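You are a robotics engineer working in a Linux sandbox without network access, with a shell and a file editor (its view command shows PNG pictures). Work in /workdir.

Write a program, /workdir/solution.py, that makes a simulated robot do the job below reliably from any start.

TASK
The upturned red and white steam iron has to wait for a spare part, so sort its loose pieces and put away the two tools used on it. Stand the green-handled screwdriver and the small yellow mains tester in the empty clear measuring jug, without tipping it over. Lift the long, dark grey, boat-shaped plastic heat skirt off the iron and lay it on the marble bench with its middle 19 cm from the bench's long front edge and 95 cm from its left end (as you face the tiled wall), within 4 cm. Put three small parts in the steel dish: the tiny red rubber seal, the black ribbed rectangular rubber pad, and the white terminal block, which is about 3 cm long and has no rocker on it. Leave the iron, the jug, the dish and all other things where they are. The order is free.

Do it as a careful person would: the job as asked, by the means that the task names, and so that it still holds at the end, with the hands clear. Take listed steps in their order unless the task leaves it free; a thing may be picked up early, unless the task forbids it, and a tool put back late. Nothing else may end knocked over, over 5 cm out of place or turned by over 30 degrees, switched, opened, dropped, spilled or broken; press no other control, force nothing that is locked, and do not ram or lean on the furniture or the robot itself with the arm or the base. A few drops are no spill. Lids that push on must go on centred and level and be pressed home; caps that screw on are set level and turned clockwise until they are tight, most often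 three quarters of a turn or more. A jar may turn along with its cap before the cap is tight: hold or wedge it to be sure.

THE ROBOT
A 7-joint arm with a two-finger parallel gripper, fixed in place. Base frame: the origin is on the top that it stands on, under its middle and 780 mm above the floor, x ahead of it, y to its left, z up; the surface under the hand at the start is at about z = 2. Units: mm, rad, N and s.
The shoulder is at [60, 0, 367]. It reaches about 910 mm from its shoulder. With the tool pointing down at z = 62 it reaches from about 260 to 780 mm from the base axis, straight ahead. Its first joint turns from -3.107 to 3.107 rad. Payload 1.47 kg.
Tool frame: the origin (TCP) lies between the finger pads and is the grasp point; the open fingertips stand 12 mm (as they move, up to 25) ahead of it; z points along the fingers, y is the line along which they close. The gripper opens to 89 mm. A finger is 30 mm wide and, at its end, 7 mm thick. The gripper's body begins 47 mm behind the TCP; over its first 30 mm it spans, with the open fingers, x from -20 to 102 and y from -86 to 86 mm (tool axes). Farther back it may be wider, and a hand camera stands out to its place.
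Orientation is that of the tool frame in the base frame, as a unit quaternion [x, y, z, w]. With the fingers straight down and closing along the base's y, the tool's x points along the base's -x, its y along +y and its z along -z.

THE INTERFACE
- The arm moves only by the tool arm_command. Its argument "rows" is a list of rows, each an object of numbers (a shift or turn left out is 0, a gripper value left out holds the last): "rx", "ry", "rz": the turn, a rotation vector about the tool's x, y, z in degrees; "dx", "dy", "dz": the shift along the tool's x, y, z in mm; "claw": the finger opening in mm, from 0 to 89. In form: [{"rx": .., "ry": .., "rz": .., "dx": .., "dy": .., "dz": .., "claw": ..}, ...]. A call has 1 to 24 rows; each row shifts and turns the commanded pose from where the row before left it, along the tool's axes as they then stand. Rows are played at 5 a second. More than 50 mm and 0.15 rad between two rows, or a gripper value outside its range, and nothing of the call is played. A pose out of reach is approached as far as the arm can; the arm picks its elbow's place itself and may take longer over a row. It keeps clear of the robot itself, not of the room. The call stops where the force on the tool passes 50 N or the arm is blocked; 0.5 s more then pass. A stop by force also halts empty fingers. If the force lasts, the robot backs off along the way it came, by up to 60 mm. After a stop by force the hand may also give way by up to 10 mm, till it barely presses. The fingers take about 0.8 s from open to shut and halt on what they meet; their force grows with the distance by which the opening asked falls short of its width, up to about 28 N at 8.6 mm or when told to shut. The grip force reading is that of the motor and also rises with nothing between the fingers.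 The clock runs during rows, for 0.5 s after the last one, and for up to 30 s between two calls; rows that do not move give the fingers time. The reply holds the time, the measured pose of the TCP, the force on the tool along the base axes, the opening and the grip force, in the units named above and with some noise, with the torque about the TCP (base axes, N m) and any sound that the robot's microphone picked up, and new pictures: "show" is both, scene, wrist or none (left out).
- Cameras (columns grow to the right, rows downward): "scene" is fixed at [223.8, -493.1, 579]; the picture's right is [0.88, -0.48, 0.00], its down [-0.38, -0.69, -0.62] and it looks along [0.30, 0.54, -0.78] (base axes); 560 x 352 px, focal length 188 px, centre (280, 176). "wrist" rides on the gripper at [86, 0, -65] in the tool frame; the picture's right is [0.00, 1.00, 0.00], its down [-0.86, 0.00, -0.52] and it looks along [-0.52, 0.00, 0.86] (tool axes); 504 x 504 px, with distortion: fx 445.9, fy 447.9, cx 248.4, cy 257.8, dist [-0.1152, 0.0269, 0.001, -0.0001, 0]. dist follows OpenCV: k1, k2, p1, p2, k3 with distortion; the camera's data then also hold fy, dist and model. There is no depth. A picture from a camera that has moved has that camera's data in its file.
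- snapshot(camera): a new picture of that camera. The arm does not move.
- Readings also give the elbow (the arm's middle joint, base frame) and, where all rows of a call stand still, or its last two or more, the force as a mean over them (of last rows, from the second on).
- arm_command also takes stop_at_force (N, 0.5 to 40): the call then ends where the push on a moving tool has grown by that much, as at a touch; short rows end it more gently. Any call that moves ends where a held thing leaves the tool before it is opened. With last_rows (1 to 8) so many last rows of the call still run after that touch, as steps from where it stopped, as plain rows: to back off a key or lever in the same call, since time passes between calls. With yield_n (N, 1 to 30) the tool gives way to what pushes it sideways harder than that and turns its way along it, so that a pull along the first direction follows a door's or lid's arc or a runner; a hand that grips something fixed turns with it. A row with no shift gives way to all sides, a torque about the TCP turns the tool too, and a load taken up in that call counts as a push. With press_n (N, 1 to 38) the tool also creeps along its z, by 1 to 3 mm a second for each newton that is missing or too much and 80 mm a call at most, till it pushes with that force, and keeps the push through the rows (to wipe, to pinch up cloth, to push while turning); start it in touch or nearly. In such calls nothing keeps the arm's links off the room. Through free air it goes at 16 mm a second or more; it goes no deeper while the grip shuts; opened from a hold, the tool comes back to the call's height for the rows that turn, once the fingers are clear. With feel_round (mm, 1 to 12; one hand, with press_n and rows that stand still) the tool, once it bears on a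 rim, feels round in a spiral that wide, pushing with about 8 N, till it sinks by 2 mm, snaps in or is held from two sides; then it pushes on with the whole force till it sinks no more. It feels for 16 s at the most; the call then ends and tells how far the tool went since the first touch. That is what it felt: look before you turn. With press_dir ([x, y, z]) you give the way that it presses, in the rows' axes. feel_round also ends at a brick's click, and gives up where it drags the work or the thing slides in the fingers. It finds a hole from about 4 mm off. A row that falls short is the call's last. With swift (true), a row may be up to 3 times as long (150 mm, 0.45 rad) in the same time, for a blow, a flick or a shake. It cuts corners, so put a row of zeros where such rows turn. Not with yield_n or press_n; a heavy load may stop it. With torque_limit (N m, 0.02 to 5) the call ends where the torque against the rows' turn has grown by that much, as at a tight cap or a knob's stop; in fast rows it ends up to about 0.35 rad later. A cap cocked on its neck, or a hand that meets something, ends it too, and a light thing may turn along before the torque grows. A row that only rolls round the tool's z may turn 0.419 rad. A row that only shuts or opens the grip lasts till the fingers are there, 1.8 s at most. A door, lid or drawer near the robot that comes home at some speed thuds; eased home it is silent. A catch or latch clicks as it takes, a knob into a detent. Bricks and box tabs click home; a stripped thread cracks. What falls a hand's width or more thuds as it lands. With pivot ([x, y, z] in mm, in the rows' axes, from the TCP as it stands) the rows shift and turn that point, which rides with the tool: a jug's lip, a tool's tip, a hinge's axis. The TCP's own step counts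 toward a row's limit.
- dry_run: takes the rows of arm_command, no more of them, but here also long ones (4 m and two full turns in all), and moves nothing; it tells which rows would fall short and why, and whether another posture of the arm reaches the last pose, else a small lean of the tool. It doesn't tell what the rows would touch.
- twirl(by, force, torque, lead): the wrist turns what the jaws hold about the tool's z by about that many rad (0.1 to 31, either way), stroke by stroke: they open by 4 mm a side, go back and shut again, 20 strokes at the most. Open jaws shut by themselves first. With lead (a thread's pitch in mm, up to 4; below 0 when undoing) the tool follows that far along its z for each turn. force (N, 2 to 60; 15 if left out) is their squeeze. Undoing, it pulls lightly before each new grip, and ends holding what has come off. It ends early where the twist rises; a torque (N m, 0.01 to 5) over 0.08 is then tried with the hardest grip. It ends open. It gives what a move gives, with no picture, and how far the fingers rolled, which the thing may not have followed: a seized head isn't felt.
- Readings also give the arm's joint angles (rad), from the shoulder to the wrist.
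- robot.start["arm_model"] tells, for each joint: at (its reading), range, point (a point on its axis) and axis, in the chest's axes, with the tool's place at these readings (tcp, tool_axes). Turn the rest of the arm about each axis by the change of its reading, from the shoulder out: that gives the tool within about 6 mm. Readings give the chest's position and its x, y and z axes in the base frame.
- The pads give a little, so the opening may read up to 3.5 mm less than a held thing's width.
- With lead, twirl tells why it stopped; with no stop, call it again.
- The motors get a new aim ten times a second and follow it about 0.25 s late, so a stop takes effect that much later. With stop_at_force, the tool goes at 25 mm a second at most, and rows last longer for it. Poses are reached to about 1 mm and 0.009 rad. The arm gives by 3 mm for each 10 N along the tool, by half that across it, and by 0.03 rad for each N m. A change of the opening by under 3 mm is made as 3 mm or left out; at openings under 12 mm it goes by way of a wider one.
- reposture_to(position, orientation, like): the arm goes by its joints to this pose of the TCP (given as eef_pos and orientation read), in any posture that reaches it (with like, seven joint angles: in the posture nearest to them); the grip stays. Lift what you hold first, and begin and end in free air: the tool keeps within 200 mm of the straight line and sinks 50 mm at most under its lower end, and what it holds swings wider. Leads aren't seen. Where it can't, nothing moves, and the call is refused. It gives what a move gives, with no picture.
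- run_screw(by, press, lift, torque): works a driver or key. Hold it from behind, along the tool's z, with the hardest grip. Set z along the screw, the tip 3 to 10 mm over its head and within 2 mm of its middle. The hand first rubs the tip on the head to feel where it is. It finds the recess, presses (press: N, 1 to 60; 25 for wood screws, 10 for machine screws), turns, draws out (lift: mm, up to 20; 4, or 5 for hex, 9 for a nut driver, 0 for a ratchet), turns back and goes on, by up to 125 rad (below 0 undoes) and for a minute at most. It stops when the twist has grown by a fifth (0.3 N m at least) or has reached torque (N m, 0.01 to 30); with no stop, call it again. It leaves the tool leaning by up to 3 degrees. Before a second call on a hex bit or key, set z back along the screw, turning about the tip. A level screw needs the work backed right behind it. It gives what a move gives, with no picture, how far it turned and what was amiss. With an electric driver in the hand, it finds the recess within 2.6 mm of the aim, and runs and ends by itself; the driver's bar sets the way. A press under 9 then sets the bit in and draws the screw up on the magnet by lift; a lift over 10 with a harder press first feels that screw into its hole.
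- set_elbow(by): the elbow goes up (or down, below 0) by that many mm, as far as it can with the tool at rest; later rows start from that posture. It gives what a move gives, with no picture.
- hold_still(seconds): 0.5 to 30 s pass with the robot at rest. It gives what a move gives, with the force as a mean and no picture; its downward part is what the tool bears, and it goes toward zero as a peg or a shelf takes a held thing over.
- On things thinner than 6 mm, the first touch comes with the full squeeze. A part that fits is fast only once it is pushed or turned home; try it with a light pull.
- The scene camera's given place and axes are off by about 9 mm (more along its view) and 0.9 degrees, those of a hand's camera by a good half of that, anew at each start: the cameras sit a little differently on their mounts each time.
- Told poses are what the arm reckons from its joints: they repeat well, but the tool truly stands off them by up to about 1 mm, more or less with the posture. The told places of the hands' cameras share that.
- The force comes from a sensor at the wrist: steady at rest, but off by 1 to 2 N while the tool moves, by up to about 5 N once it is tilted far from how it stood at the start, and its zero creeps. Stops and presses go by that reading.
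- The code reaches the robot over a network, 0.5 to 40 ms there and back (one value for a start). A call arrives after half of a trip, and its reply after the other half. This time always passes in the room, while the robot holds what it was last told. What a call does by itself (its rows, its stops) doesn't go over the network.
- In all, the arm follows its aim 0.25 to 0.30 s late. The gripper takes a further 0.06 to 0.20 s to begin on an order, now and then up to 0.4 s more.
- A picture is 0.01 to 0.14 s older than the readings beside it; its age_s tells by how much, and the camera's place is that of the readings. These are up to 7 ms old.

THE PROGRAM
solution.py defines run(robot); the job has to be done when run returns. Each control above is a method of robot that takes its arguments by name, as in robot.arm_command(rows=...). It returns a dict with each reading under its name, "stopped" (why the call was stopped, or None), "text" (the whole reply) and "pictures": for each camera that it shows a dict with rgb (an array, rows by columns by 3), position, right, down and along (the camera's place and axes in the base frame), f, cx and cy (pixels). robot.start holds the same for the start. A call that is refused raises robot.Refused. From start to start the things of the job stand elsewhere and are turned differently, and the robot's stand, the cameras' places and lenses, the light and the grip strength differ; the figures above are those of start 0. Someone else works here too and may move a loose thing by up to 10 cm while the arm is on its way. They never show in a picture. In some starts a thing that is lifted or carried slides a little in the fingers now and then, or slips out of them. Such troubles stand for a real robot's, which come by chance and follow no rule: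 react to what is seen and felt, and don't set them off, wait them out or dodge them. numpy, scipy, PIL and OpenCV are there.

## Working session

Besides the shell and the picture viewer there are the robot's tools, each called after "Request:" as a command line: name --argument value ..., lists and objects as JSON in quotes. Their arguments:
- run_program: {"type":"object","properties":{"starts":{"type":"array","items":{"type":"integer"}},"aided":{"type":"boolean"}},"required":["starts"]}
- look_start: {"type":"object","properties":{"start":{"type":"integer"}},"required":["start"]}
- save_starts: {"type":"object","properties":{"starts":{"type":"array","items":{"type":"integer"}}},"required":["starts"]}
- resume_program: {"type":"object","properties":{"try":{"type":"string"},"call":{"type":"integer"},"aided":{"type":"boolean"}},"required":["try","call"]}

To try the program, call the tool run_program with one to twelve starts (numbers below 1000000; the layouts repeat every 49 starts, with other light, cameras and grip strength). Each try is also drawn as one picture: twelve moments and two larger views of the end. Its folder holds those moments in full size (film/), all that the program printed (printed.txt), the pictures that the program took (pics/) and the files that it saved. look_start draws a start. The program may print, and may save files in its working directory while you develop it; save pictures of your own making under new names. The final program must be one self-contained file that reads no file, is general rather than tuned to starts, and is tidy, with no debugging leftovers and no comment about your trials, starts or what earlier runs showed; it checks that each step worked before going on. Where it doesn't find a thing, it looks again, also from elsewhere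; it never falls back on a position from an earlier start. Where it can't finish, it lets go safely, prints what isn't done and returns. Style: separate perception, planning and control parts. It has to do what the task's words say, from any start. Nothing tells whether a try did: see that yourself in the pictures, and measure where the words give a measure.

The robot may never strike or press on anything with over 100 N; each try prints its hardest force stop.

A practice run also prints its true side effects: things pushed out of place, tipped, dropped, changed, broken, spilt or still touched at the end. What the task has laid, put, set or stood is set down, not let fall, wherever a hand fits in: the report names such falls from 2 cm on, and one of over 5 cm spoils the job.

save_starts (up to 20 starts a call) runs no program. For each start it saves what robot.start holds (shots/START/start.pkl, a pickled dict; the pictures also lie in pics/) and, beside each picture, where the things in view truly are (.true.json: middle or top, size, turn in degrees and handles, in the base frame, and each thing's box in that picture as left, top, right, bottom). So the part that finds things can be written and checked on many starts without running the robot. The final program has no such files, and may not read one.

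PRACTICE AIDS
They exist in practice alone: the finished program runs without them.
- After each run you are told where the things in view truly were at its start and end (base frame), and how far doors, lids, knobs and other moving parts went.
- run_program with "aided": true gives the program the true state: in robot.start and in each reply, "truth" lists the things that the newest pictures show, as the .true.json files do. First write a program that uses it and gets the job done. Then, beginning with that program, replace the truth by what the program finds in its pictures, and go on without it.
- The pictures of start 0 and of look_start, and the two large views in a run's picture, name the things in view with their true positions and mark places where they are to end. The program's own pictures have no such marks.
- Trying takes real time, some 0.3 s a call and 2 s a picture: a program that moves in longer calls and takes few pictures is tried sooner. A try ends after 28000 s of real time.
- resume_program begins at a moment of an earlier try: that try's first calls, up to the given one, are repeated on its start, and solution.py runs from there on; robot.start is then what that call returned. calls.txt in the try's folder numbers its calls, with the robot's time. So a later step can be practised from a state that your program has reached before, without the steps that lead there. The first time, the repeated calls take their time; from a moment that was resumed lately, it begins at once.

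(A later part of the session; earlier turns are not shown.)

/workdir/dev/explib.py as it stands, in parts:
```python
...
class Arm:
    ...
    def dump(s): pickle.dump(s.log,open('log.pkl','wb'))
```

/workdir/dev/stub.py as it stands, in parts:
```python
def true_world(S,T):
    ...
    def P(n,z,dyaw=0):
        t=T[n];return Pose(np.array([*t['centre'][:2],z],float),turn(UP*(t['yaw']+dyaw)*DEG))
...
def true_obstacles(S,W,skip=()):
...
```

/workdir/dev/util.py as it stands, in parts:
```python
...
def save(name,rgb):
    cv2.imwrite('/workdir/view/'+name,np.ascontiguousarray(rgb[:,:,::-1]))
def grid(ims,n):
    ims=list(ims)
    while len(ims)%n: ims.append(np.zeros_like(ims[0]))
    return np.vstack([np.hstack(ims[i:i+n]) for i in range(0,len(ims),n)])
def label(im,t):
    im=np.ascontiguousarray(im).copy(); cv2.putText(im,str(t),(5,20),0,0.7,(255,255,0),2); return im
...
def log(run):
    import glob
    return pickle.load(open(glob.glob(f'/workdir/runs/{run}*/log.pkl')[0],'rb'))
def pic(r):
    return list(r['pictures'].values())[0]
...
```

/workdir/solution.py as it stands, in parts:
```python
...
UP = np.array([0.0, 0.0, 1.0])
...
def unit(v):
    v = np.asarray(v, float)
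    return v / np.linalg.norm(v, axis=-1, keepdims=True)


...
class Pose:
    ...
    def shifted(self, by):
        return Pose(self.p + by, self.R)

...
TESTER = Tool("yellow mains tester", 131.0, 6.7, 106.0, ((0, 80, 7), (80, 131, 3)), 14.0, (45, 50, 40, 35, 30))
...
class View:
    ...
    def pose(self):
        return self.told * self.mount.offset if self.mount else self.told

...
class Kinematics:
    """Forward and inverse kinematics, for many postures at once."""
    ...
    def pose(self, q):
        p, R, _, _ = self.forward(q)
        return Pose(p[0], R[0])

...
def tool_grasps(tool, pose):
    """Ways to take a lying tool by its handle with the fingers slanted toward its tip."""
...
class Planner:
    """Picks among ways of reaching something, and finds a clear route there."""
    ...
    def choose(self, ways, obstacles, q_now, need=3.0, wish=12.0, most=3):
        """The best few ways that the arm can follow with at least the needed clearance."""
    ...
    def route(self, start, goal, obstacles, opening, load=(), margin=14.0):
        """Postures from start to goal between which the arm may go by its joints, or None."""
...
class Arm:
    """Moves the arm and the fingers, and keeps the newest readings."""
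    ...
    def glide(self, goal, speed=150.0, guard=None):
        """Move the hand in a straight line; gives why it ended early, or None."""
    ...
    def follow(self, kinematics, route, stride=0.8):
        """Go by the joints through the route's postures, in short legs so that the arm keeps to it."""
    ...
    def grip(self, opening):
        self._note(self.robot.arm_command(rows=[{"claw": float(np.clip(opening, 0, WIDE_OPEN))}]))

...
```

```bash
cd /workdir/dev; cat util.py stub.py e4.py
```

```text
import pickle, json, numpy as np, cv2
def load(s):
    return pickle.load(open(f'/workdir/shots/{s}/start.pkl','rb'))
def truth(s):
    T={}
    for c in ('scene','wrist'):
        for t in json.load(open(f'/workdir/shots/{s}/pics/000_{c}.true.json'))['things']:
            T.setdefault(t['name'],dict(t))
            if 'box' in t: T[t['name']]['box_'+c]=t['box']
    return T
def save(name,rgb):
    cv2.imwrite('/workdir/view/'+name,np.ascontiguousarray(rgb[:,:,::-1]))
def grid(ims,n):
    ims=list(ims)
    while len(ims)%n: ims.append(np.zeros_like(ims[0]))
    return np.vstack([np.hstack(ims[i:i+n]) for i in range(0,len(ims),n)])
def label(im,t):
    im=np.ascontiguousarray(im).copy(); cv2.putText(im,str(t),(5,20),0,0.7,(255,255,0),2); return im
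def bench_frame(T):
    b=T['bench front strip']; a=np.radians(b['yaw']); R=np.array([[np.cos(a),-np.sin(a)],[np.sin(a),np.cos(a)]])
    return np.array(b['top'][:2]),R,b['yaw']
def log(run):
    import glob
    return pickle.load(open(glob.glob(f'/workdir/runs/{run}*/log.pkl')[0],'rb'))
def pic(r):
    return list(r['pictures'].values())[0]
def up(im,k):
    return cv2.resize(np.ascontiguousarray(im),None,fx=k,fy=k,interpolation=cv2.INTER_CUBIC)
def parts(pat='[01]*'):
    import glob
    g={}
    src=''.join(open(f).read() for f in sorted(glob.glob('/workdir/dev/parts/'+pat+'.py')))
    import types,sys
    m=types.ModuleType('sol');sys.modules['sol']=m
    open('/tmp/sol_src.py','w').write(src)
    exec(compile(src,'/tmp/sol_src.py','exec'),m.__dict__)
    return m
def ortho(S,v,pose,xr,yr,res,z=0,ticks=20):
    xs=np.arange(xr[0],xr[1],res);ys=np.arange(yr[1],yr[0],-res);X,Y=np.meshgrid(xs,ys)
    P=pose(np.stack([X,Y,np.full_like(X,z)],-1));im=v.sample(v.rgb,P).copy()
    im=(255*(im/255.)**0.7).astype(np.uint8)
    if ticks:
      for x in range(int(np.ceil(xr[0]/ticks))*ticks,xr[1],ticks):
        for y in range(int(np.ceil(yr[0]/ticks))*ticks,yr[1],ticks):
            cv2.drawMarker(im,(int((x-xr[0])/res),int((yr[1]-y)/res)),(0,255,0) if x and y else (255,255,0),0,5)
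    return im
def true_world(S,T):
    W={}
    def P(n,z,dyaw=0):
        t=T[n];return S.Pose(np.array([*t['centre'][:2],z],float),S.turn(S.UP*(t['yaw']+dyaw)*S.DEG))
    for n,k in (('red steam seal','seal'),('terminal block','block'),('black ribbed rubber pad','pad'),('steel parts dish','dish'),('iron heat skirt','skirt')):
        if n in T: W[k]=P(n,T[n]['foot_top_z'][0])
    j=P('measuring jug',2);W['jug']=S.Pose(j([-14,0,0]),j.R)
    t=P('yellow mains tester',8.7,-90);W['tester']=S.Pose(t([-65.5,0,0]),t.R)
    t=P('green screwdriver',16.5,-90);W['driver']=S.Pose(t([-115.5,0,0]),t.R)
    b=T['bench front strip'];b=S.Pose(np.array(b['top'],float),S.turn(S.UP*b['yaw']*S.DEG));W['bench']=S.Pose(b([-1050,-130,0]),b.R)
    return W
def true_obstacles(S,W,skip=()):
    c=[]
    if 'dish' not in skip:c.append(S.dish_points(W['dish']))
    c.append(S.jug_points(W['jug']))
    B=W['bench']
    c.append(B(S.box_points([S.box((750,1450),(505,900),(10,26)),S.box((795,835),(465,500),(10,60)),S.box((980,1060),(510,620),(26,44))],10)))
    if 'skirt' not in skip: c.append(W['skirt'](S.box_points([S.box((-140,140),(-70,70),(-120,26))],15)))
    return S.Obstacles(c)
def true_world(S,T):
    W={}
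    def P(n,z,dyaw=0):
        t=T[n];return Pose(np.array([*t['centre'][:2],z],float),turn(UP*(t['yaw']+dyaw)*DEG))
    for n,k in (('red steam seal','seal'),('terminal block','block'),('black ribbed rubber pad','pad'),('steel parts dish','dish'),('iron heat skirt','skirt')):
        if n in T: W[k]=P(n,T[n]['foot_top_z'][0])
    j=P('measuring jug',2);W['jug']=Pose(j([-14,0,0]),j.R)
    t=P('yellow mains tester',8.7,-90);W['tester']=Pose(t([-65.5,0,0]),t.R)
    t=P('green screwdriver',16.5,-90);W['driver']=Pose(t([-115.5,0,0]),t.R)
    b=T['bench front strip'];b=Pose(np.array(b['top'],float),turn(UP*b['yaw']*DEG));W['bench']=Pose(b([-1050,-130,0]),b.R)
    return W
def true_obstacles(S,W,skip=()):
    c=[]
    if 'dish' not in skip:c.append(dish_points(W['dish']))
    c.append(jug_points(W['jug']))
    B=W['bench']
    c.append(B(box_points([box((750,1450),(505,900),(10,26)),box((795,835),(465,500),(10,60)),box((980,1060),(510,620),(26,44))],10)))
    if 'skirt' not in skip: c.append(W['skirt'](box_points([box((-140,140),(-70,70),(-120,26))],15)))
    return Obstacles(c)

import pickle
def run(robot):
    np.set_printoptions(suppress=True,precision=1,linewidth=160)
    T={t['name']:t for t in robot.start['truth']};W=true_world(None,T)
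    a=Arm(robot);k=Kinematics(robot.start);pl=Planner(k);LOG=[]
    def say(m,stop=None): print(m,stop or '',a.pose.p,'w',a.opening,'f',a.reading['force'],'t',a.reading['t'])
    def snap(c='wrist'): LOG.append(robot.snapshot(camera=c))
    def go(w,ob,opening,load=()):
        r=pl.route(a.q,w.q,ob,opening,load);st=a.follow(k,r)
        if st: say('route',st)
    def down(w,guard=6,last=14,extra=0):
        d=unit(w.pose.p-w.hover.p)
        st=a.glide(w.pose.shifted(-d*last)) or a.glide(w.pose.shifted(d*extra),12,guard);say(f'down {w.pose.p}',st)
    def pick(ways,ob,P):
        g=pl.choose(ways,ob,a.q,need=2)[0];go(g,ob,a.opening);a.grip(g.opening);f0=a.weigh();down(g);a.grip(0);say('grip');held=a.pose.inverse()*P
        st=a.glide(g.hover,80);f1=a.weigh();say(f'lift dF {(f1-f0).round(2).tolist()}',st);snap();return g,held
    ob=true_obstacles(None,W);taken=np.zeros((0,3))
    for part,n in ((PAD,'pad'),(BLOCK,'block'),(SEAL,'seal')):
        print('==',n);g,held=pick(part_grasps(part,W[n]),ob,W[n])
        d=pl.choose(dish_set_downs(part,held,g.width,W['dish'],taken),ob,a.q)[0]
        go(d,ob,g.width,d.load);down(d);a.grip(d.opening);a.glide(d.hover);taken=np.vstack([taken,box_points(placed(d.pose,d.load),5)])
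    snap()
    for tool,n in ((TESTER,'tester'),(SCREWDRIVER,'driver')):
        print('==',n);g,held=pick(tool_grasps(tool,W[n]),ob,W[n])
        d=pl.choose(jug_set_downs(tool,held,W['jug']),ob,a.q)[0]
        go(d,ob,g.width,d.load);snap();snap('scene');down(d,3,20,6);snap();a.grip(d.opening);say('away',a.glide(d.away,60));snap();a.glide(d.away.shifted(UP*80));snap()
        ob=Obstacles([ob.points,box_points(placed(d.pose,d.load))+0 if tool is SCREWDRIVER else np.zeros((0,3))])
    print('== skirt');ob=Obstacles([true_obstacles(None,W,('skirt',)).points,box_points(placed(d.pose,d.load)),W['skirt'](box_points([box((-140,140),(-70,70),(-120,-8))],15))])
    g,held=pick(skirt_grasps(W['skirt']),ob,W['skirt']);snap('scene')
    d=pl.choose(skirt_set_downs(held,W['bench']),ob,a.q,need=1)[0]
    go(d,ob,g.width,d.load);snap();snap('scene');down(d,4,25,5);a.grip(d.opening);a.glide(d.hover.shifted(UP*100));snap();snap('scene')
    pickle.dump(LOG,open('log.pkl','wb'))
```

```bash
cd /workdir/runs/008_start0; ls . film pics; cat printed.txt; head -c 1500 calls.txt; rm -f /workdir/view/*
```

```text
.:
calls.txt
film
film.png
log.pkl
pics
printed.txt
solution.py

film:
00_0s.png
01_17s.png
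02_29s.png
03_46s.png
04_59s.png
05_76s.png
06_82s.png
07_98s.png
08_109s.png
09_128s.png
10_138s.png
11_149s.png

pics:
000_scene.json
000_scene.png
000_wrist.json
000_wrist.png
014_wrist.json
014_wrist.png
036_wrist.json
036_wrist.png
055_wrist.json
055_wrist.png
064_wrist.json
064_wrist.png
077_wrist.json
077_wrist.png
082_wrist.json
082_wrist.png
083_scene.json
083_scene.png
087_wrist.json
087_wrist.png
090_wrist.json
090_wrist.png
093_wrist.json
093_wrist.png
107_wrist.json
107_wrist.png
114_wrist.json
114_wrist.png
115_scene.json
115_scene.png
118_wrist.json
118_wrist.png
122_wrist.json
122_wrist.png
124_wrist.json
124_wrist.png
137_wrist.json
137_wrist.png
138_scene.json
138_scene.png
142_wrist.json
142_wrist.png
143_scene.json
143_scene.png
148_wrist.json
148_wrist.png
149_scene.json
149_scene.png
== pad
down [ 784.  -222.    27.9]  [ 783.7 -221.9   28.1] w 58.0 f [0.0, 0.0, -0.2] t 11.6
grip  [ 784.  -221.9   28.3] w 33.2 f [-0.3, 0.2, 0.4] t 12.9
lift dF [0.19, -0.19, -0.27]  [ 764.1 -217.8   99.5] w 33.2 f [-0.1, -0.1, -0.3] t 15.7
down [579.9 -25.1  31.8] stopped in row 3: the force on the tool changed by as much as was asked; the commanded pose now lies on the row's line, as far along as the tool got [579.6 -26.1  44.8] w 33.2 f [-0.4, -0.1, 1.1] t 23.5
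== block
down [740.1  96.6  29.8]  [740.5  95.6  30. ] w 39.2 f [-0.2, 0.0, 0.1] t 33.4
grip  [740.9  96.1  30.1] w 17.2 f [0.1, -0.4, 0.2] t 34.5
lift dF [0.09, 0.04, -0.07]  [735.5  87.  103.4] w 17.2 f [0.0, 0.1, 0.0] t 37.1
down [523.2 -20.9  31.6] stopped in row 3: the force on the tool changed by as much as was asked; the commanded pose now lies on the row's line, as far along as the tool got [522.5 -21.1  44.3] w 17.2 f [-0.2, -0.2, 0.3] t 42.2
== seal
down [767.9  62.3  29.8]  [768.1  62.   29.5] w 36.0 f [0.1, -0.2, -0.1] t 52.9
grip  [768.2  62.   29.6] w 12.4 f [-0.1, -0.1, -0.1] t 54.0
lift dF [0.15, 0.1, -0.28]  [757.   63.  104.1] w 12.4 f [0.1, -0.1, -0.2] t 56.8
down [535.  -41.4  31.1] stopped in row 4: the force on the tool changed by as much as was asked; the commanded pose now lies on the row's line, as far along as the tool got [535.4 -42.1  42.7] w 12.4 f [-0.3, 0.1, 0.7] t 62.5
== tester
down [725.  -12.4  31.3]  [724.6 -13.   31.4] w 35.2 f [-0.3, -0.2, -0.1] t 73.5
grip  [724.9 -12.5  31.4] w 12.8 f [-0.1, -0.1, -0.1] t 74.6
lift dF [-0.01, -0.12, -0.07] stopped in row 5: the held thing left the tool; the commanded pose is now the measured one [724.6  40.7  84. ] w 0.0 f [-0.3, -0.4, -0.3] t 77.2
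down [874.9 -78.7 131.9]  [874.8 -78.7 124.9] w 0.0 f [-0.3, -0.3, 0.2] t 86.9
away  [851.3 -84.2 195.6] w 24.0 f [-0.4, -0.1, -0.2] t 90.8
== driver
down [372.5  70.   27.4]  [372.8  70.5  28.2] w 50.8 f [-0.2, -0.4, 0.2] t 103.2
grip  [373.   70.3  28.3] w 29.1 f [0.0, -0.4, 0.4] t 104.4
lift dF [0.15, -0.02, -1.04]  [371.9  70.5 102. ] w 29.1 f [-0.1, -0.1, -1.0] t 107.0
down [892.  -28.9 183.9]  [891.3 -29.8 177.4] w 29.1 f [-0.2, -0.7, -0.9] t 118.6
away  [853.   -6.4 208.8] w 40.0 f [-0.1, -0.7, -0.5] t 121.2
== skirt
down [625.5 373.9 177.5]  [625.7 374.6 177.3] w 28.1 f [0.0, -0.1, 0.0] t 134.2
grip  [625.6 374.7 177.3] w 4.4 f [-0.6, -0.2, 0.0] t 135.3
lift dF [-0.11, 0.01, -1.32]  [625.7 374.4 252.2] w 4.4 f [-0.1, -0.3, -1.2] t 137.9
down [ 594.5 -246.4   29.8] stopped in row 11: the force on the tool changed by as much as was asked; the commanded pose now lies on the row's line, as far along as the tool got [ 594.4 -246.    34.9] w 4.4 f [0.1, -0.6, -0.2] t 145.7
1 2.1 s reposture_to
2 3.5 s reposture_to
3 4.9 s reposture_to
4 6.4 s reposture_to
5 7.5 s arm_command
6 8.6 s hold_still
7 9.9 s arm_command
8 11.6 s arm_command
9 12.9 s arm_command
10 14.6 s arm_command
11 15.7 s hold_still
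12 15.8 s snapshot
13 17.4 s reposture_to
14 18.9 s reposture_to
15 20.3 s reposture_to
16 21.2 s reposture_to
17 22.3 s arm_command
18 23.5 s arm_command
19 24.6 s arm_command
20 25.6 s arm_command
21 27.1 s reposture_to
22 28.3 s reposture_to
23 29.2 s arm_command
24 30.4 s hold_still
25 31.6 s arm_command
26 33.4 s arm_command
27 34.5 s arm_command
28 36.0 s arm_command
29 37.1 s hold_still
30 37.2 s snapshot
31 38.8 s reposture_to
32 40.2 s reposture_to
33 41.1 s arm_command
34 42.2 s arm_command
35 43.1 s arm_command
36 44.2 s arm_command
37 46.3 s reposture_to
38 47.7 s reposture_to
39 48.8 s arm_command
40 49.9 s hold_still
41 51.2 s arm_command
42 52.9 s arm_command
43 54.0 s arm_command
44 55.7 s arm_command
45 56.8 s hold_still
46 56.9 s snapshot
47 58.7 s reposture_to
48 60.2 s reposture_to
49 61.1 s arm_command
50 62.5 s arm_command
51 63.4 s arm_command
52 64.5 s arm_command
53 64.5 s snapshot
54 65.4 s reposture_to
55 66.9 s reposture_to
56 68.4 s reposture_to
57 69.4 s arm_command
58 70.5 s hold_still
59 71.8 s arm_command
60 73.5 s arm_command
61 74.6 s arm_command
62 76.1 s arm_command
63 77.2 s hold_still
64 77.2 s snapshot
65 78.6 s reposture_to
66 80.1 s reposture_to
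67 81.8 s reposture_to
68 81.8 s snapshot
69 81.9 s snapshot
70 84
```

View /workdir/runs/008_start0/film.png

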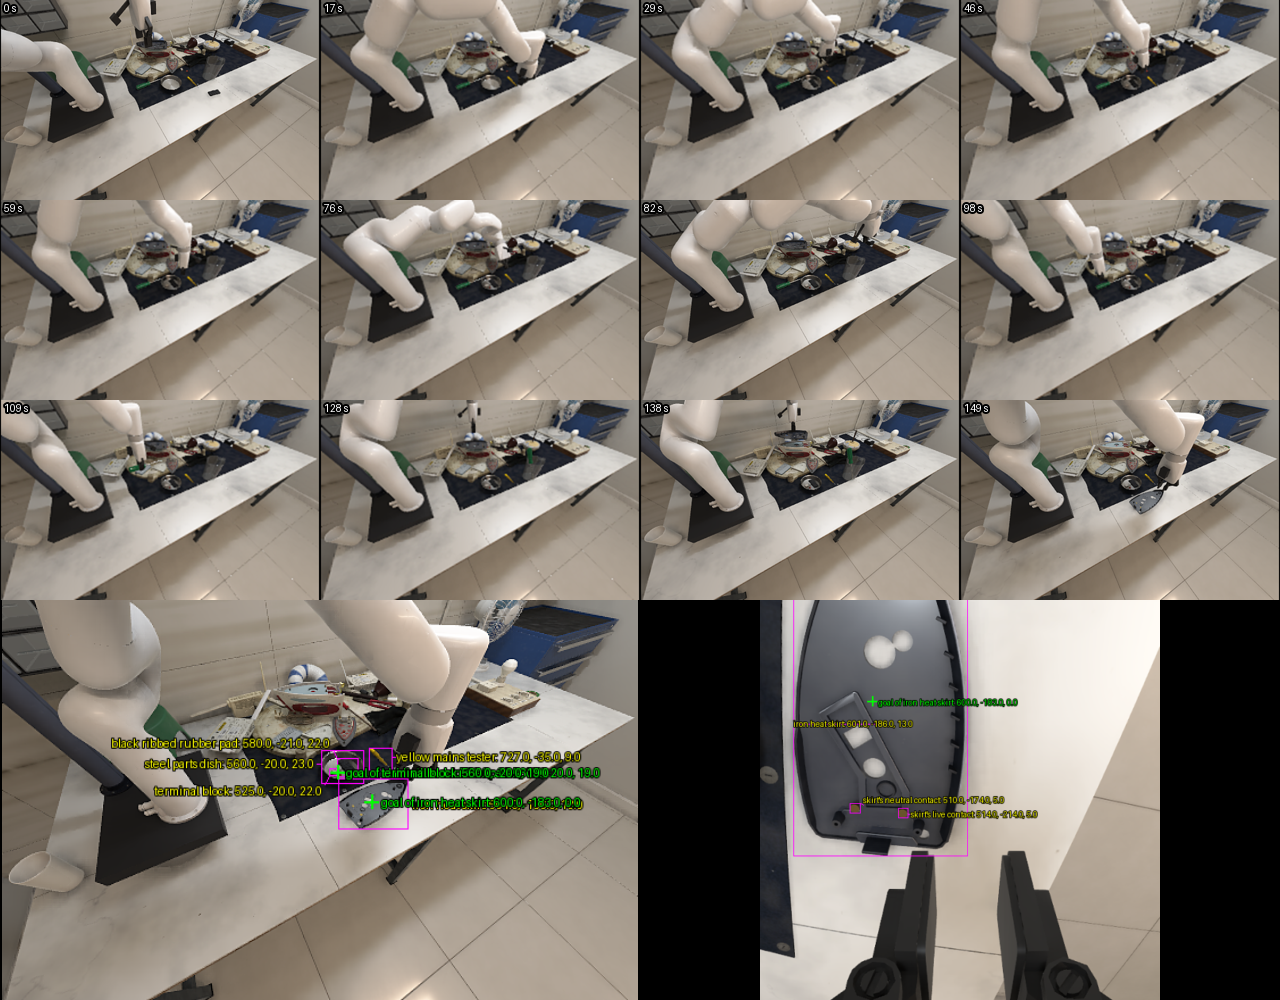

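```bash
cd /workdir/dev; python3 -c "
from util import *
L=log('008_start0')
for i,r in enumerate(L): print(i,list(r['pictures']))
idx=[3,4,10,11,13,14,15,16,18]
save('a.png',grid([label(pic(L[i])['rgb'],i) for i in idx],3))
"
```

```text
0 ['wrist']
1 ['wrist']
2 ['wrist']
3 ['wrist']
4 ['wrist']
5 ['wrist']
6 ['scene']
7 ['wrist']
8 ['wrist']
9 ['wrist']
10 ['wrist']
11 ['wrist']
12 ['scene']
13 ['wrist']
14 ['wrist']
15 ['wrist']
16 ['wrist']
17 ['scene']
18 ['wrist']
19 ['scene']
20 ['wrist']
21 ['scene']
```

View /workdir/view/a.png

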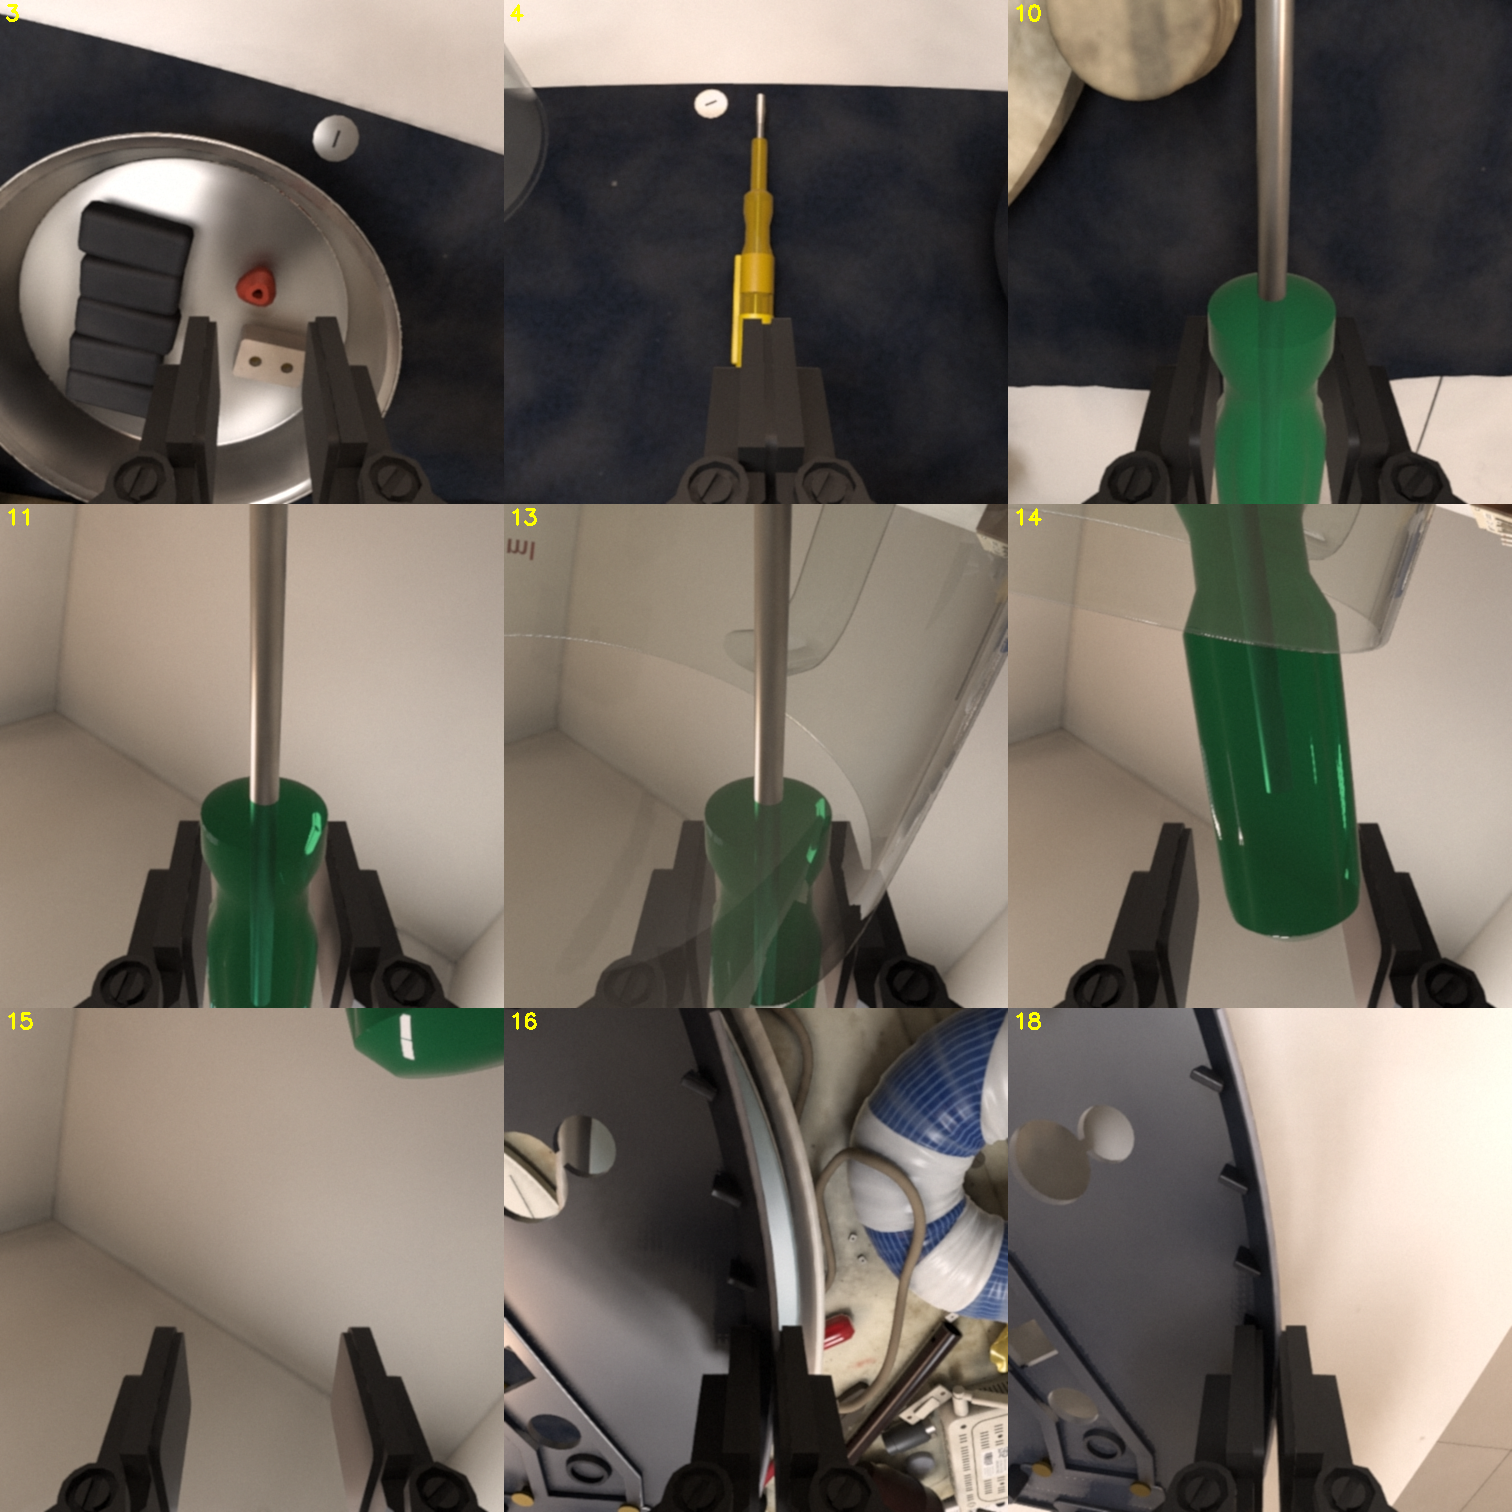

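```bash
cd /workdir/dev; cat > e5.py <<'EOF'
import pickle
def run(robot):
    np.set_printoptions(suppress=True,precision=1,linewidth=160)
    T={t['name']:t for t in robot.start['truth']};W=true_world(None,T)
    a=Arm(robot);k=Kinematics(robot.start);pl=Planner(k);LOG=[]
    def say(m,stop=None): print(m,stop or '',a.pose.p,'w',a.opening,'f',a.reading['force'],'t',a.reading['t'])
    def snap(c='wrist'):
        r=robot.snapshot(camera=c);LOG.append(r)
        for t in r['truth']:
            if t['name']=='yellow mains tester':
                T[t['name']]=t; print('   T',{k:v for k,v in t.items() if k not in('name','box')})
    def go(w,ob,opening,load=()):
        r=pl.route(a.q,w.q,ob,opening,load);st=a.follow(k,r)
        if st: say('route',st)
    ob=true_obstacles(None,W)
    for lean,at in ((20,18),(30,16),(38,16),(45,14)):
        W=true_world(None,T)
        tool=replace(TESTER,leans=(lean,),grip_at=at)
        gs=pl.choose(tool_grasps(tool,W['tester']),ob,a.q,need=2)
        if not gs: print('no plan',lean);continue
        g=gs[0];go(g,ob,a.opening);a.grip(g.opening)
        d=unit(g.pose.p-g.hover.p)
        st=a.glide(g.pose.shifted(-d*14)) or a.glide(g.pose,12,6);say(f'== lean {lean} side {g.pose.R[2,0]:.2f} {g.pose.p}',st)
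        snap();a.grip(0);say('grip');P=a.pose
        st=a.glide(P.shifted(UP*70),60);say('lift',st);snap();robot.hold_still(seconds=3);snap()
        st=a.glide(P.shifted(UP*1),40,5);say('back',st);a.grip(g.opening);a.glide(g.hover);snap()
    pickle.dump(LOG,open('log.pkl','wb'))
EOF
cat parts/[0-6]*.py stub.py e5.py > ../solution.py
```

```text
(no output)
```

Request:
run_program --starts '[0,1]' --aided true

```text
start 0: the program ran to its end; ended at 76 s after 61 calls; force stops 0; side effects: none; picture: runs/009_start0/film.png
truly, at the start (base frame, mm): green screwdriver middle [443.0, 70.0, 17.0], turned 90.0 degrees; measuring jug middle [893.0, -75.0, 75.0], turned 0.0 degrees; yellow mains tester middle [725.0, -71.0, 9.0], turned 0.0 degrees; iron heat skirt middle [584.0, 332.0, 161.0], turned 147.0 degrees; bench front strip top [700.0, -243.0, 0.0], turned 0.0 degrees; red steam seal middle [771.0, 62.0, 6.0], turned 160.0 degrees; steel parts dish middle [560.0, -20.0, 23.0], turned 0.0 degrees; black ribbed rubber pad middle [789.0, -223.0, 6.0], turned -11.0 degrees; terminal block middle [741.0, 99.0, 8.0], turned 70.0 degrees; small screw middle [504.0, 194.0, 29.0], turned -150.0 degrees; bit case lid middle [450.0, 229.0, 39.0], turned to -0.0 degrees (shut 0.0, open 165.0); screwdriver bit case middle [442.0, 226.0, 30.0], turned 27.0 degrees; iron heel cover middle [593.0, 192.0, 34.0], turned -22.0 degrees
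truly, at the end (base frame, mm): green screwdriver middle [443.0, 70.0, 17.0], turned 90.0 degrees; measuring jug middle [893.0, -75.0, 75.0], turned 0.0 degrees; yellow mains tester middle [729.0, -68.0, 9.0], turned 0.0 degrees; iron heat skirt middle [584.0, 332.0, 161.0], turned 147.0 degrees; bench front strip top [700.0, -243.0, 0.0], turned 0.0 degrees; steel parts dish middle [560.0, -20.0, 23.0], turned 0.0 degrees; black ribbed rubber pad middle [789.0, -223.0, 6.0], turned -11.0 degrees; terminal block middle [741.0, 99.0, 8.0], turned 70.0 degrees; iron soleplate middle [685.0, 163.0, 35.0], turned -123.0 degrees; iron heel cover middle [593.0, 192.0, 34.0], turned -22.0 degrees; black rag middle [975.0, 126.0, 19.0], its own corners [[810.0, 112.0, 5.0], [1125.0, 36.0, 5.0], [1124.0, 156.0, 5.0], [832.0, 229.0, 29.0]], 56% lying open; long red screwdriver middle [789.0, 233.0, 36.0], turned 3.0 degrees; steam iron housing middle [616.0, 351.0, 87.0], turned 156.0 degrees; braided iron cord middle [594.0, 347.0, 45.0]; bit case lid middle [450.0, 229.0, 39.0], turned to -0.0 degrees (shut 0.0, open 165.0); screwdriver bit case middle [442.0, 226.0, 30.0], turned 27.0 degrees
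truly, parts that move: bit case lid turns from 0 (shut) to 165 (open) degrees: -0 at the start, -0 to -0 on the way, -0 at the end; pliers handle turns from 0 (shut) to 32 (open) degrees: 0 at the start, 0 to 0 on the way, 0 at the end
ot_top_z': [2.0, 15.0]}
== lean 30 side 0.50 [725.  -18.7  32.2]  [725.1 -18.8  31.4] w 34.8 f [-0.1, 0.0, -0.2] t 31.0
   T {'centre': [725.0, -71.0, 9.0], 'size': [13.0, 13.0, 132.0], 'yaw': 0.0, 'tilt': 90, 'foot_top_z': [2.0, 15.0]}
grip  [725.1 -18.7  31.4] w 12.8 f [0.2, -0.2, 0.3] t 32.2
lift  [724.2 -19.4 101. ] w 12.8 f [-0.2, -0.3, -0.5] t 33.9
   T {'centre': [725.0, -72.0, 78.0], 'size': [13.0, 13.0, 132.0], 'yaw': 0.0, 'tilt': 90, 'foot_top_z': [71.0, 85.0]}
   T {'centre': [725.0, -72.0, 78.0], 'size': [13.0, 13.0, 132.0], 'yaw': 0.0, 'tilt': 90, 'foot_top_z': [72.0, 85.0]}
back  [725.6 -19.   32.6] w 12.8 f [0.1, 0.0, -0.1] t 40.8
   T {'centre': [726.0, -71.0, 9.0], 'size': [13.0, 13.0, 132.0], 'yaw': 0.0, 'tilt': 90, 'foot_top_z': [2.0, 15.0]}
== lean 38 side 0.62 [726.  -16.5  31.9]  [726.  -16.3  32.2] w 34.8 f [-0.3, -0.1, -0.1] t 47.7
   T {'centre': [726.0, -71.0, 9.0], 'size': [13.0, 13.0, 132.0], 'yaw': 0.0, 'tilt': 90, 'foot_top_z': [2.0, 15.0]}
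grip  [726.  -16.4  32.2] w 13.2 f [-0.3, -0.3, 0.0] t 49.1
lift stopped in row 4: the held thing left the tool; the commanded pose is now the measured one [726.5 -16.1  77.7] w 0.0 f [-0.1, 0.1, 0.0] t 50.3
   T {'centre': [729.0, -69.0, 9.0], 'size': [13.0, 13.0, 132.0], 'yaw': 1.0, 'tilt': 90, 'foot_top_z': [2.0, 15.0]}
   T {'centre': [729.0, -69.0, 9.0], 'size': [13.0, 13.0, 132.0], 'yaw': 1.0, 'tilt': 90, 'foot_top_z': [2.0, 15.0]}
back stopped in row 6: the force on the tool changed by as much as was asked; the commanded pose now lies on the row's line, as far along as the tool got [726.4 -16.6  42.4] w 0.0 f [-0.1, -0.5, -0.1] t 56.3
   T {'centre': [729.0, -69.0, 9.0], 'size': [13.0, 13.0, 132.0], 'yaw': 1.0, 'tilt': 90, 'foot_top_z': [2.0, 15.0]}
== lean 45 side 0.71 [728.  -10.4  31.3]  [728.3 -10.4  31.2] w 34.8 f [-0.3, -0.4, -0.3] t 63.3
   T {'centre': [729.0, -69.0, 9.0], 'size': [13.0, 13.0, 132.0], 'yaw': 1.0, 'tilt': 90, 'foot_top_z': [2.0, 15.0]}
grip  [728.5 -10.4  31.5] w 13.2 f [0.1, -0.5, 0.5] t 64.5
lift  [728.7 -11.  101.2] w 13.2 f [0.0, -0.1, 0.0] t 66.3
   T {'centre': [729.0, -70.0, 78.0], 'size': [13.0, 13.0, 132.0], 'yaw': 0.0, 'tilt': 90, 'foot_top_z': [72.0, 85.0]}
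   T {'centre': [729.0, -69.0, 78.0], 'size': [13.0, 13.0, 132.0], 'yaw': 0.0, 'tilt': 90, 'foot_top_z': [72.0, 85.0]}
back  [729.   -9.7  32.5] w 13.2 f [-0.2, -0.2, -0.5] t 73.2
   T {'centre': [729.0, -68.0, 9.0], 'size': [13.0, 13.0, 132.0], 'yaw': 0.0, 'tilt': 90, 'foot_top_z': [2.0, 15.0]}

start 1: the program ran to its end; ended at 78 s after 62 calls; force stops 0; side effects: none; picture: runs/009_start1/film.png
truly, at the start (base frame, mm): green screwdriver middle [363.0, 90.0, 17.0], turned 45.0 degrees; measuring jug middle [579.0, -331.0, 75.0], turned -45.0 degrees; yellow mains tester middle [463.0, -209.0, 9.0], turned -45.0 degrees; iron heat skirt middle [648.0, 175.0, 161.0], turned 102.0 degrees; bench front strip top [323.0, -313.0, 0.0], turned -45.0 degrees; red steam seal middle [542.0, -73.0, 6.0], turned -99.0 degrees; steel parts dish middle [375.0, -80.0, 23.0], turned 136.0 degrees; black ribbed rubber pad middle [358.0, -336.0, 6.0], turned 137.0 degrees; terminal block middle [604.0, -123.0, 8.0], turned 133.0 degrees; bit case lid middle [480.0, 197.0, 39.0], turned to -0.0 degrees (shut 0.0, open 165.0); skirt's neutral contact middle [647.0, 83.0, 153.0], slid to -0.0 (shut 0.0, open 2.0); screwdriver bit case middle [472.0, 201.0, 30.0], turned -18.0 degrees; small screw middle [494.0, 135.0, 29.0], turned 165.0 degrees; skirt's live contact middle [686.0, 92.0, 153.0], slid to -0.0 (shut 0.0, open 2.0); large fibre router back antenna middle [596.0, 356.0, 90.0], turned to 17.7 degrees (shut 18.0, open 95.0); black cord clamp middle [542.0, 165.0, 29.0], turned -4.0 degrees
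truly, at the end (base frame, mm): green screwdriver middle [363.0, 90.0, 17.0], turned 45.0 degrees; measuring jug middle [579.0, -331.0, 75.0], turned -45.0 degrees; yellow mains tester middle [461.0, -202.0, 9.0], turned -78.0 degrees; iron heat skirt middle [648.0, 175.0, 161.0], turned 102.0 degrees; bench front strip top [323.0, -313.0, 0.0], turned -45.0 degrees; steel parts dish middle [375.0, -80.0, 23.0], turned 136.0 degrees; black ribbed rubber pad middle [358.0, -336.0, 6.0], turned 137.0 degrees; terminal block middle [604.0, -123.0, 8.0], turned 133.0 degrees; iron soleplate middle [599.0, -15.0, 35.0], turned -168.0 degrees; iron heel cover middle [555.0, 70.0, 34.0], turned -67.0 degrees; black rag middle [778.0, -246.0, 19.0], its own corners [[652.0, -140.0, 5.0], [821.0, -416.0, 5.0], [905.0, -331.0, 5.0], [750.0, -72.0, 29.0]], 56% lying open; pliers handle middle [839.0, -100.0, 32.0], turned to 0.0 degrees (shut 0.0, open 32.0); steam iron housing middle [684.0, 166.0, 87.0], turned 111.0 degrees; red pliers middle [858.0, -98.0, 33.0], turned 83.0 degrees; braided iron cord middle [665.0, 179.0, 45.0]; bit case lid middle [480.0, 197.0, 39.0], turned to -0.0 degrees (shut 0.0, open 165.0)
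truly, parts that move: bit case lid turns from 0 (shut) to 165 (open) degrees: -0 at the start, -0 to -0 on the way, -0 at the end; skirt's neutral contact slides from 0 (shut) to 2 (open) mm: -0 at the start, -0 to -0 on the way, -0 at the end; skirt's live contact slides from 0 (shut) to 2 (open) mm: -0 at the start, -0 to -0 on the way, -0 at the end; large fibre router back antenna turns from 18 (shut) to 95 (open) degrees: 17.7 at the start, 17.7 to 17.7 on the way, 17.7 at the end; brass terminal screw turns from 0 (shut) to 1080 (open) degrees: 360 at the start, 360 to 360 on the way, 360 at the end; steel terminal screw turns from 0 (shut) to 1080 (open) degrees: 0 at the start, 0 to 0 on the way, 0 at the end; pliers handle turns from 0 (shut) to 32 (open) degrees: 0 at the start, 0 to 0 on the way, 0 at the end
.7   32.4] w 34.8 f [0.5, -0.3, -0.6] t 32.3
   T {'centre': [462.0, -209.0, 9.0], 'size': [13.0, 13.0, 132.0], 'yaw': -45.0, 'tilt': 90, 'foot_top_z': [2.0, 15.0]}
grip  [ 497.8 -172.8   32.3] w 12.9 f [0.8, -0.1, -0.5] t 33.7
lift  [ 498.3 -172.2  102.7] w 12.9 f [0.1, -0.5, -1.2] t 35.4
   T {'centre': [463.0, -208.0, 79.0], 'size': [13.0, 13.0, 132.0], 'yaw': -45.0, 'tilt': 90, 'foot_top_z': [72.0, 86.0]}
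   T {'centre': [463.0, -208.0, 79.0], 'size': [13.0, 13.0, 132.0], 'yaw': -45.0, 'tilt': 90, 'foot_top_z': [72.0, 85.0]}
back  [ 498.6 -173.    33.1] w 12.9 f [0.8, 0.0, -0.6] t 42.3
   T {'centre': [463.0, -209.0, 9.0], 'size': [13.0, 13.0, 132.0], 'yaw': -45.0, 'tilt': 90, 'foot_top_z': [2.0, 15.0]}
== lean 38 side 0.62 [ 501.5 -170.5   31.9]  [ 501.3 -169.8   31.5] w 34.8 f [0.4, 0.1, -0.2] t 49.2
   T {'centre': [463.0, -209.0, 9.0], 'size': [13.0, 13.0, 132.0], 'yaw': -45.0, 'tilt': 90, 'foot_top_z': [2.0, 15.0]}
grip  [ 501.7 -169.9   31.6] w 12.9 f [0.1, -0.5, -0.2] t 50.6
lift  [ 501.  -170.4  101.3] w 12.9 f [0.8, -0.1, -0.5] t 52.5
   T {'centre': [462.0, -210.0, 78.0], 'size': [13.0, 13.0, 132.0], 'yaw': -45.0, 'tilt': 90, 'foot_top_z': [72.0, 85.0]}
   T {'centre': [463.0, -210.0, 79.0], 'size': [13.0, 13.0, 132.0], 'yaw': -45.0, 'tilt': 90, 'foot_top_z': [72.0, 85.0]}
back  [ 502.3 -169.9   32.7] w 12.9 f [0.2, -0.5, -0.7] t 59.4
   T {'centre': [464.0, -209.0, 9.0], 'size': [13.0, 13.0, 132.0], 'yaw': -45.0, 'tilt': 90, 'foot_top_z': [2.0, 15.0]}
== lean 45 side 0.71 [ 505.4 -167.6   31.3]  [ 506.1 -167.9   31.6] w 34.8 f [0.4, -0.1, -0.3] t 66.4
   T {'centre': [464.0, -209.0, 9.0], 'size': [13.0, 13.0, 132.0], 'yaw': -45.0, 'tilt': 90, 'foot_top_z': [2.0, 15.0]}
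grip  [ 506.  -167.8   31.5] w 12.9 f [0.4, -0.2, -0.5] t 67.8
lift stopped in row 6: the held thing left the tool; the commanded pose is now the measured one [ 505.4 -168.1   94.6] w 0.0 f [0.3, -0.3, -0.2] t 69.3
   T {'centre': [465.0, -205.0, 9.0], 'size': [13.0, 13.0, 132.0], 'yaw': -43.0, 'tilt': 90, 'foot_top_z': [-1.0, 18.0]}
   T {'centre': [465.0, -205.0, 9.0], 'size': [13.0, 13.0, 132.0], 'yaw': -43.0, 'tilt': 90, 'foot_top_z': [-1.0, 18.0]}
back stopped in row 8: the force on the tool changed by as much as was asked; the commanded pose now lies on the row's line, as far along as the tool got [ 505.9 -167.2   42.8] w 0.0 f [0.8, -0.3, -0.5] t 75.9
   T {'centre': [461.0, -202.0, 9.0], 'size': [13.0, 13.0, 132.0], 'yaw': -78.0, 'tilt': 90, 'foot_top_z': [2.0, 15.0]}
```

```bash
cd /workdir/dev; grep -h -E "^(==|lift)" ../runs/009_start*/printed.txt | cut -c1-60; cat > e5.py <<'EOF'
def run(robot):
    T={t['name']:t for t in robot.start['truth']};W=true_world(None,T)
    a=Arm(robot);k=Kinematics(robot.start);pl=Planner(k)
    def snap(c='wrist'):
        r=robot.snapshot(camera=c)
        for t in r['truth']:
            if t['name']=='yellow mains tester':
                T[t['name']]=t; return t['centre'][2],t['tilt'],t['foot_top_z']
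    def go(w,ob,opening,load=()):
        r=pl.route(a.q,w.q,ob,opening,load);st=a.follow(k,r)
    ob=true_obstacles(None,W)
    for lean,at in ((25,18),(25,18),(25,18),(25,18),(45,14),(45,14),(45,14),(25,18),(25,18)):
        W=true_world(None,T)
        tool=replace(TESTER,leans=(lean,),grip_at=at)
        gs=pl.choose(tool_grasps(tool,W['tester']),ob,a.q,need=2)
        if not gs: print('no plan',lean);continue
        g=gs[0]
        if np.linalg.norm(g.hover.p-a.pose.p)>60: go(g,ob,a.opening)
        else: a.glide(g.hover)
        a.grip(g.opening)
        d=unit(g.pose.p-g.hover.p)
        st=a.glide(g.pose.shifted(-d*6)) or a.glide(g.pose,12,6)
        a.grip(0);P=a.pose;w=a.opening
        st=a.glide(P.shifted(UP*90),60);print(lean,w,round(P.p[2]-g.pose.p[2],1),'LOST' if st else 'ok',round(a.pose.p[2]-P.p[2]),snap())
        if not st: a.glide(P.shifted(UP*1),60)
        a.grip(g.opening);a.glide(g.hover);snap()
EOF
cat parts/[0-6]*.py stub.py e5.py > ../solution.py
```

```text
== lean 20 side 0.34 [725.  -22.3  31.6]  [724.7 -22.2  31. 
lift  [724.3 -22.  101.4] w 12.8 f [-0.2, 0.0, -0.6] t 17.3
== lean 30 side 0.50 [725.  -18.7  32.2]  [725.1 -18.8  31.4
lift  [724.2 -19.4 101. ] w 12.8 f [-0.2, -0.3, -0.5] t 33.9
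== lean 38 side 0.62 [726.  -16.5  31.9]  [726.  -16.3  32.2
lift stopped in row 4: the held thing left the tool; the com
== lean 45 side 0.71 [728.  -10.4  31.3]  [728.3 -10.4  31.2
lift  [728.7 -11.  101.2] w 13.2 f [0.0, -0.1, 0.0] t 66.3
== lean 20 side 0.34 [ 497.5 -174.5   31.6]  [ 497.9 -174.  
lift  [ 497.2 -174.5  101.8] w 12.9 f [0.5, -0.1, -0.3] t 18
== lean 30 side 0.50 [ 499.  -172.    32.2]  [ 497.8 -172.7 
lift  [ 498.3 -172.2  102.7] w 12.9 f [0.1, -0.5, -1.2] t 35
== lean 38 side 0.62 [ 501.5 -170.5   31.9]  [ 501.3 -169.8 
lift  [ 501.  -170.4  101.3] w 12.9 f [0.8, -0.1, -0.5] t 52
== lean 45 side 0.71 [ 505.4 -167.6   31.3]  [ 506.1 -167.9 
lift stopped in row 6: the held thing left the tool; the com
```

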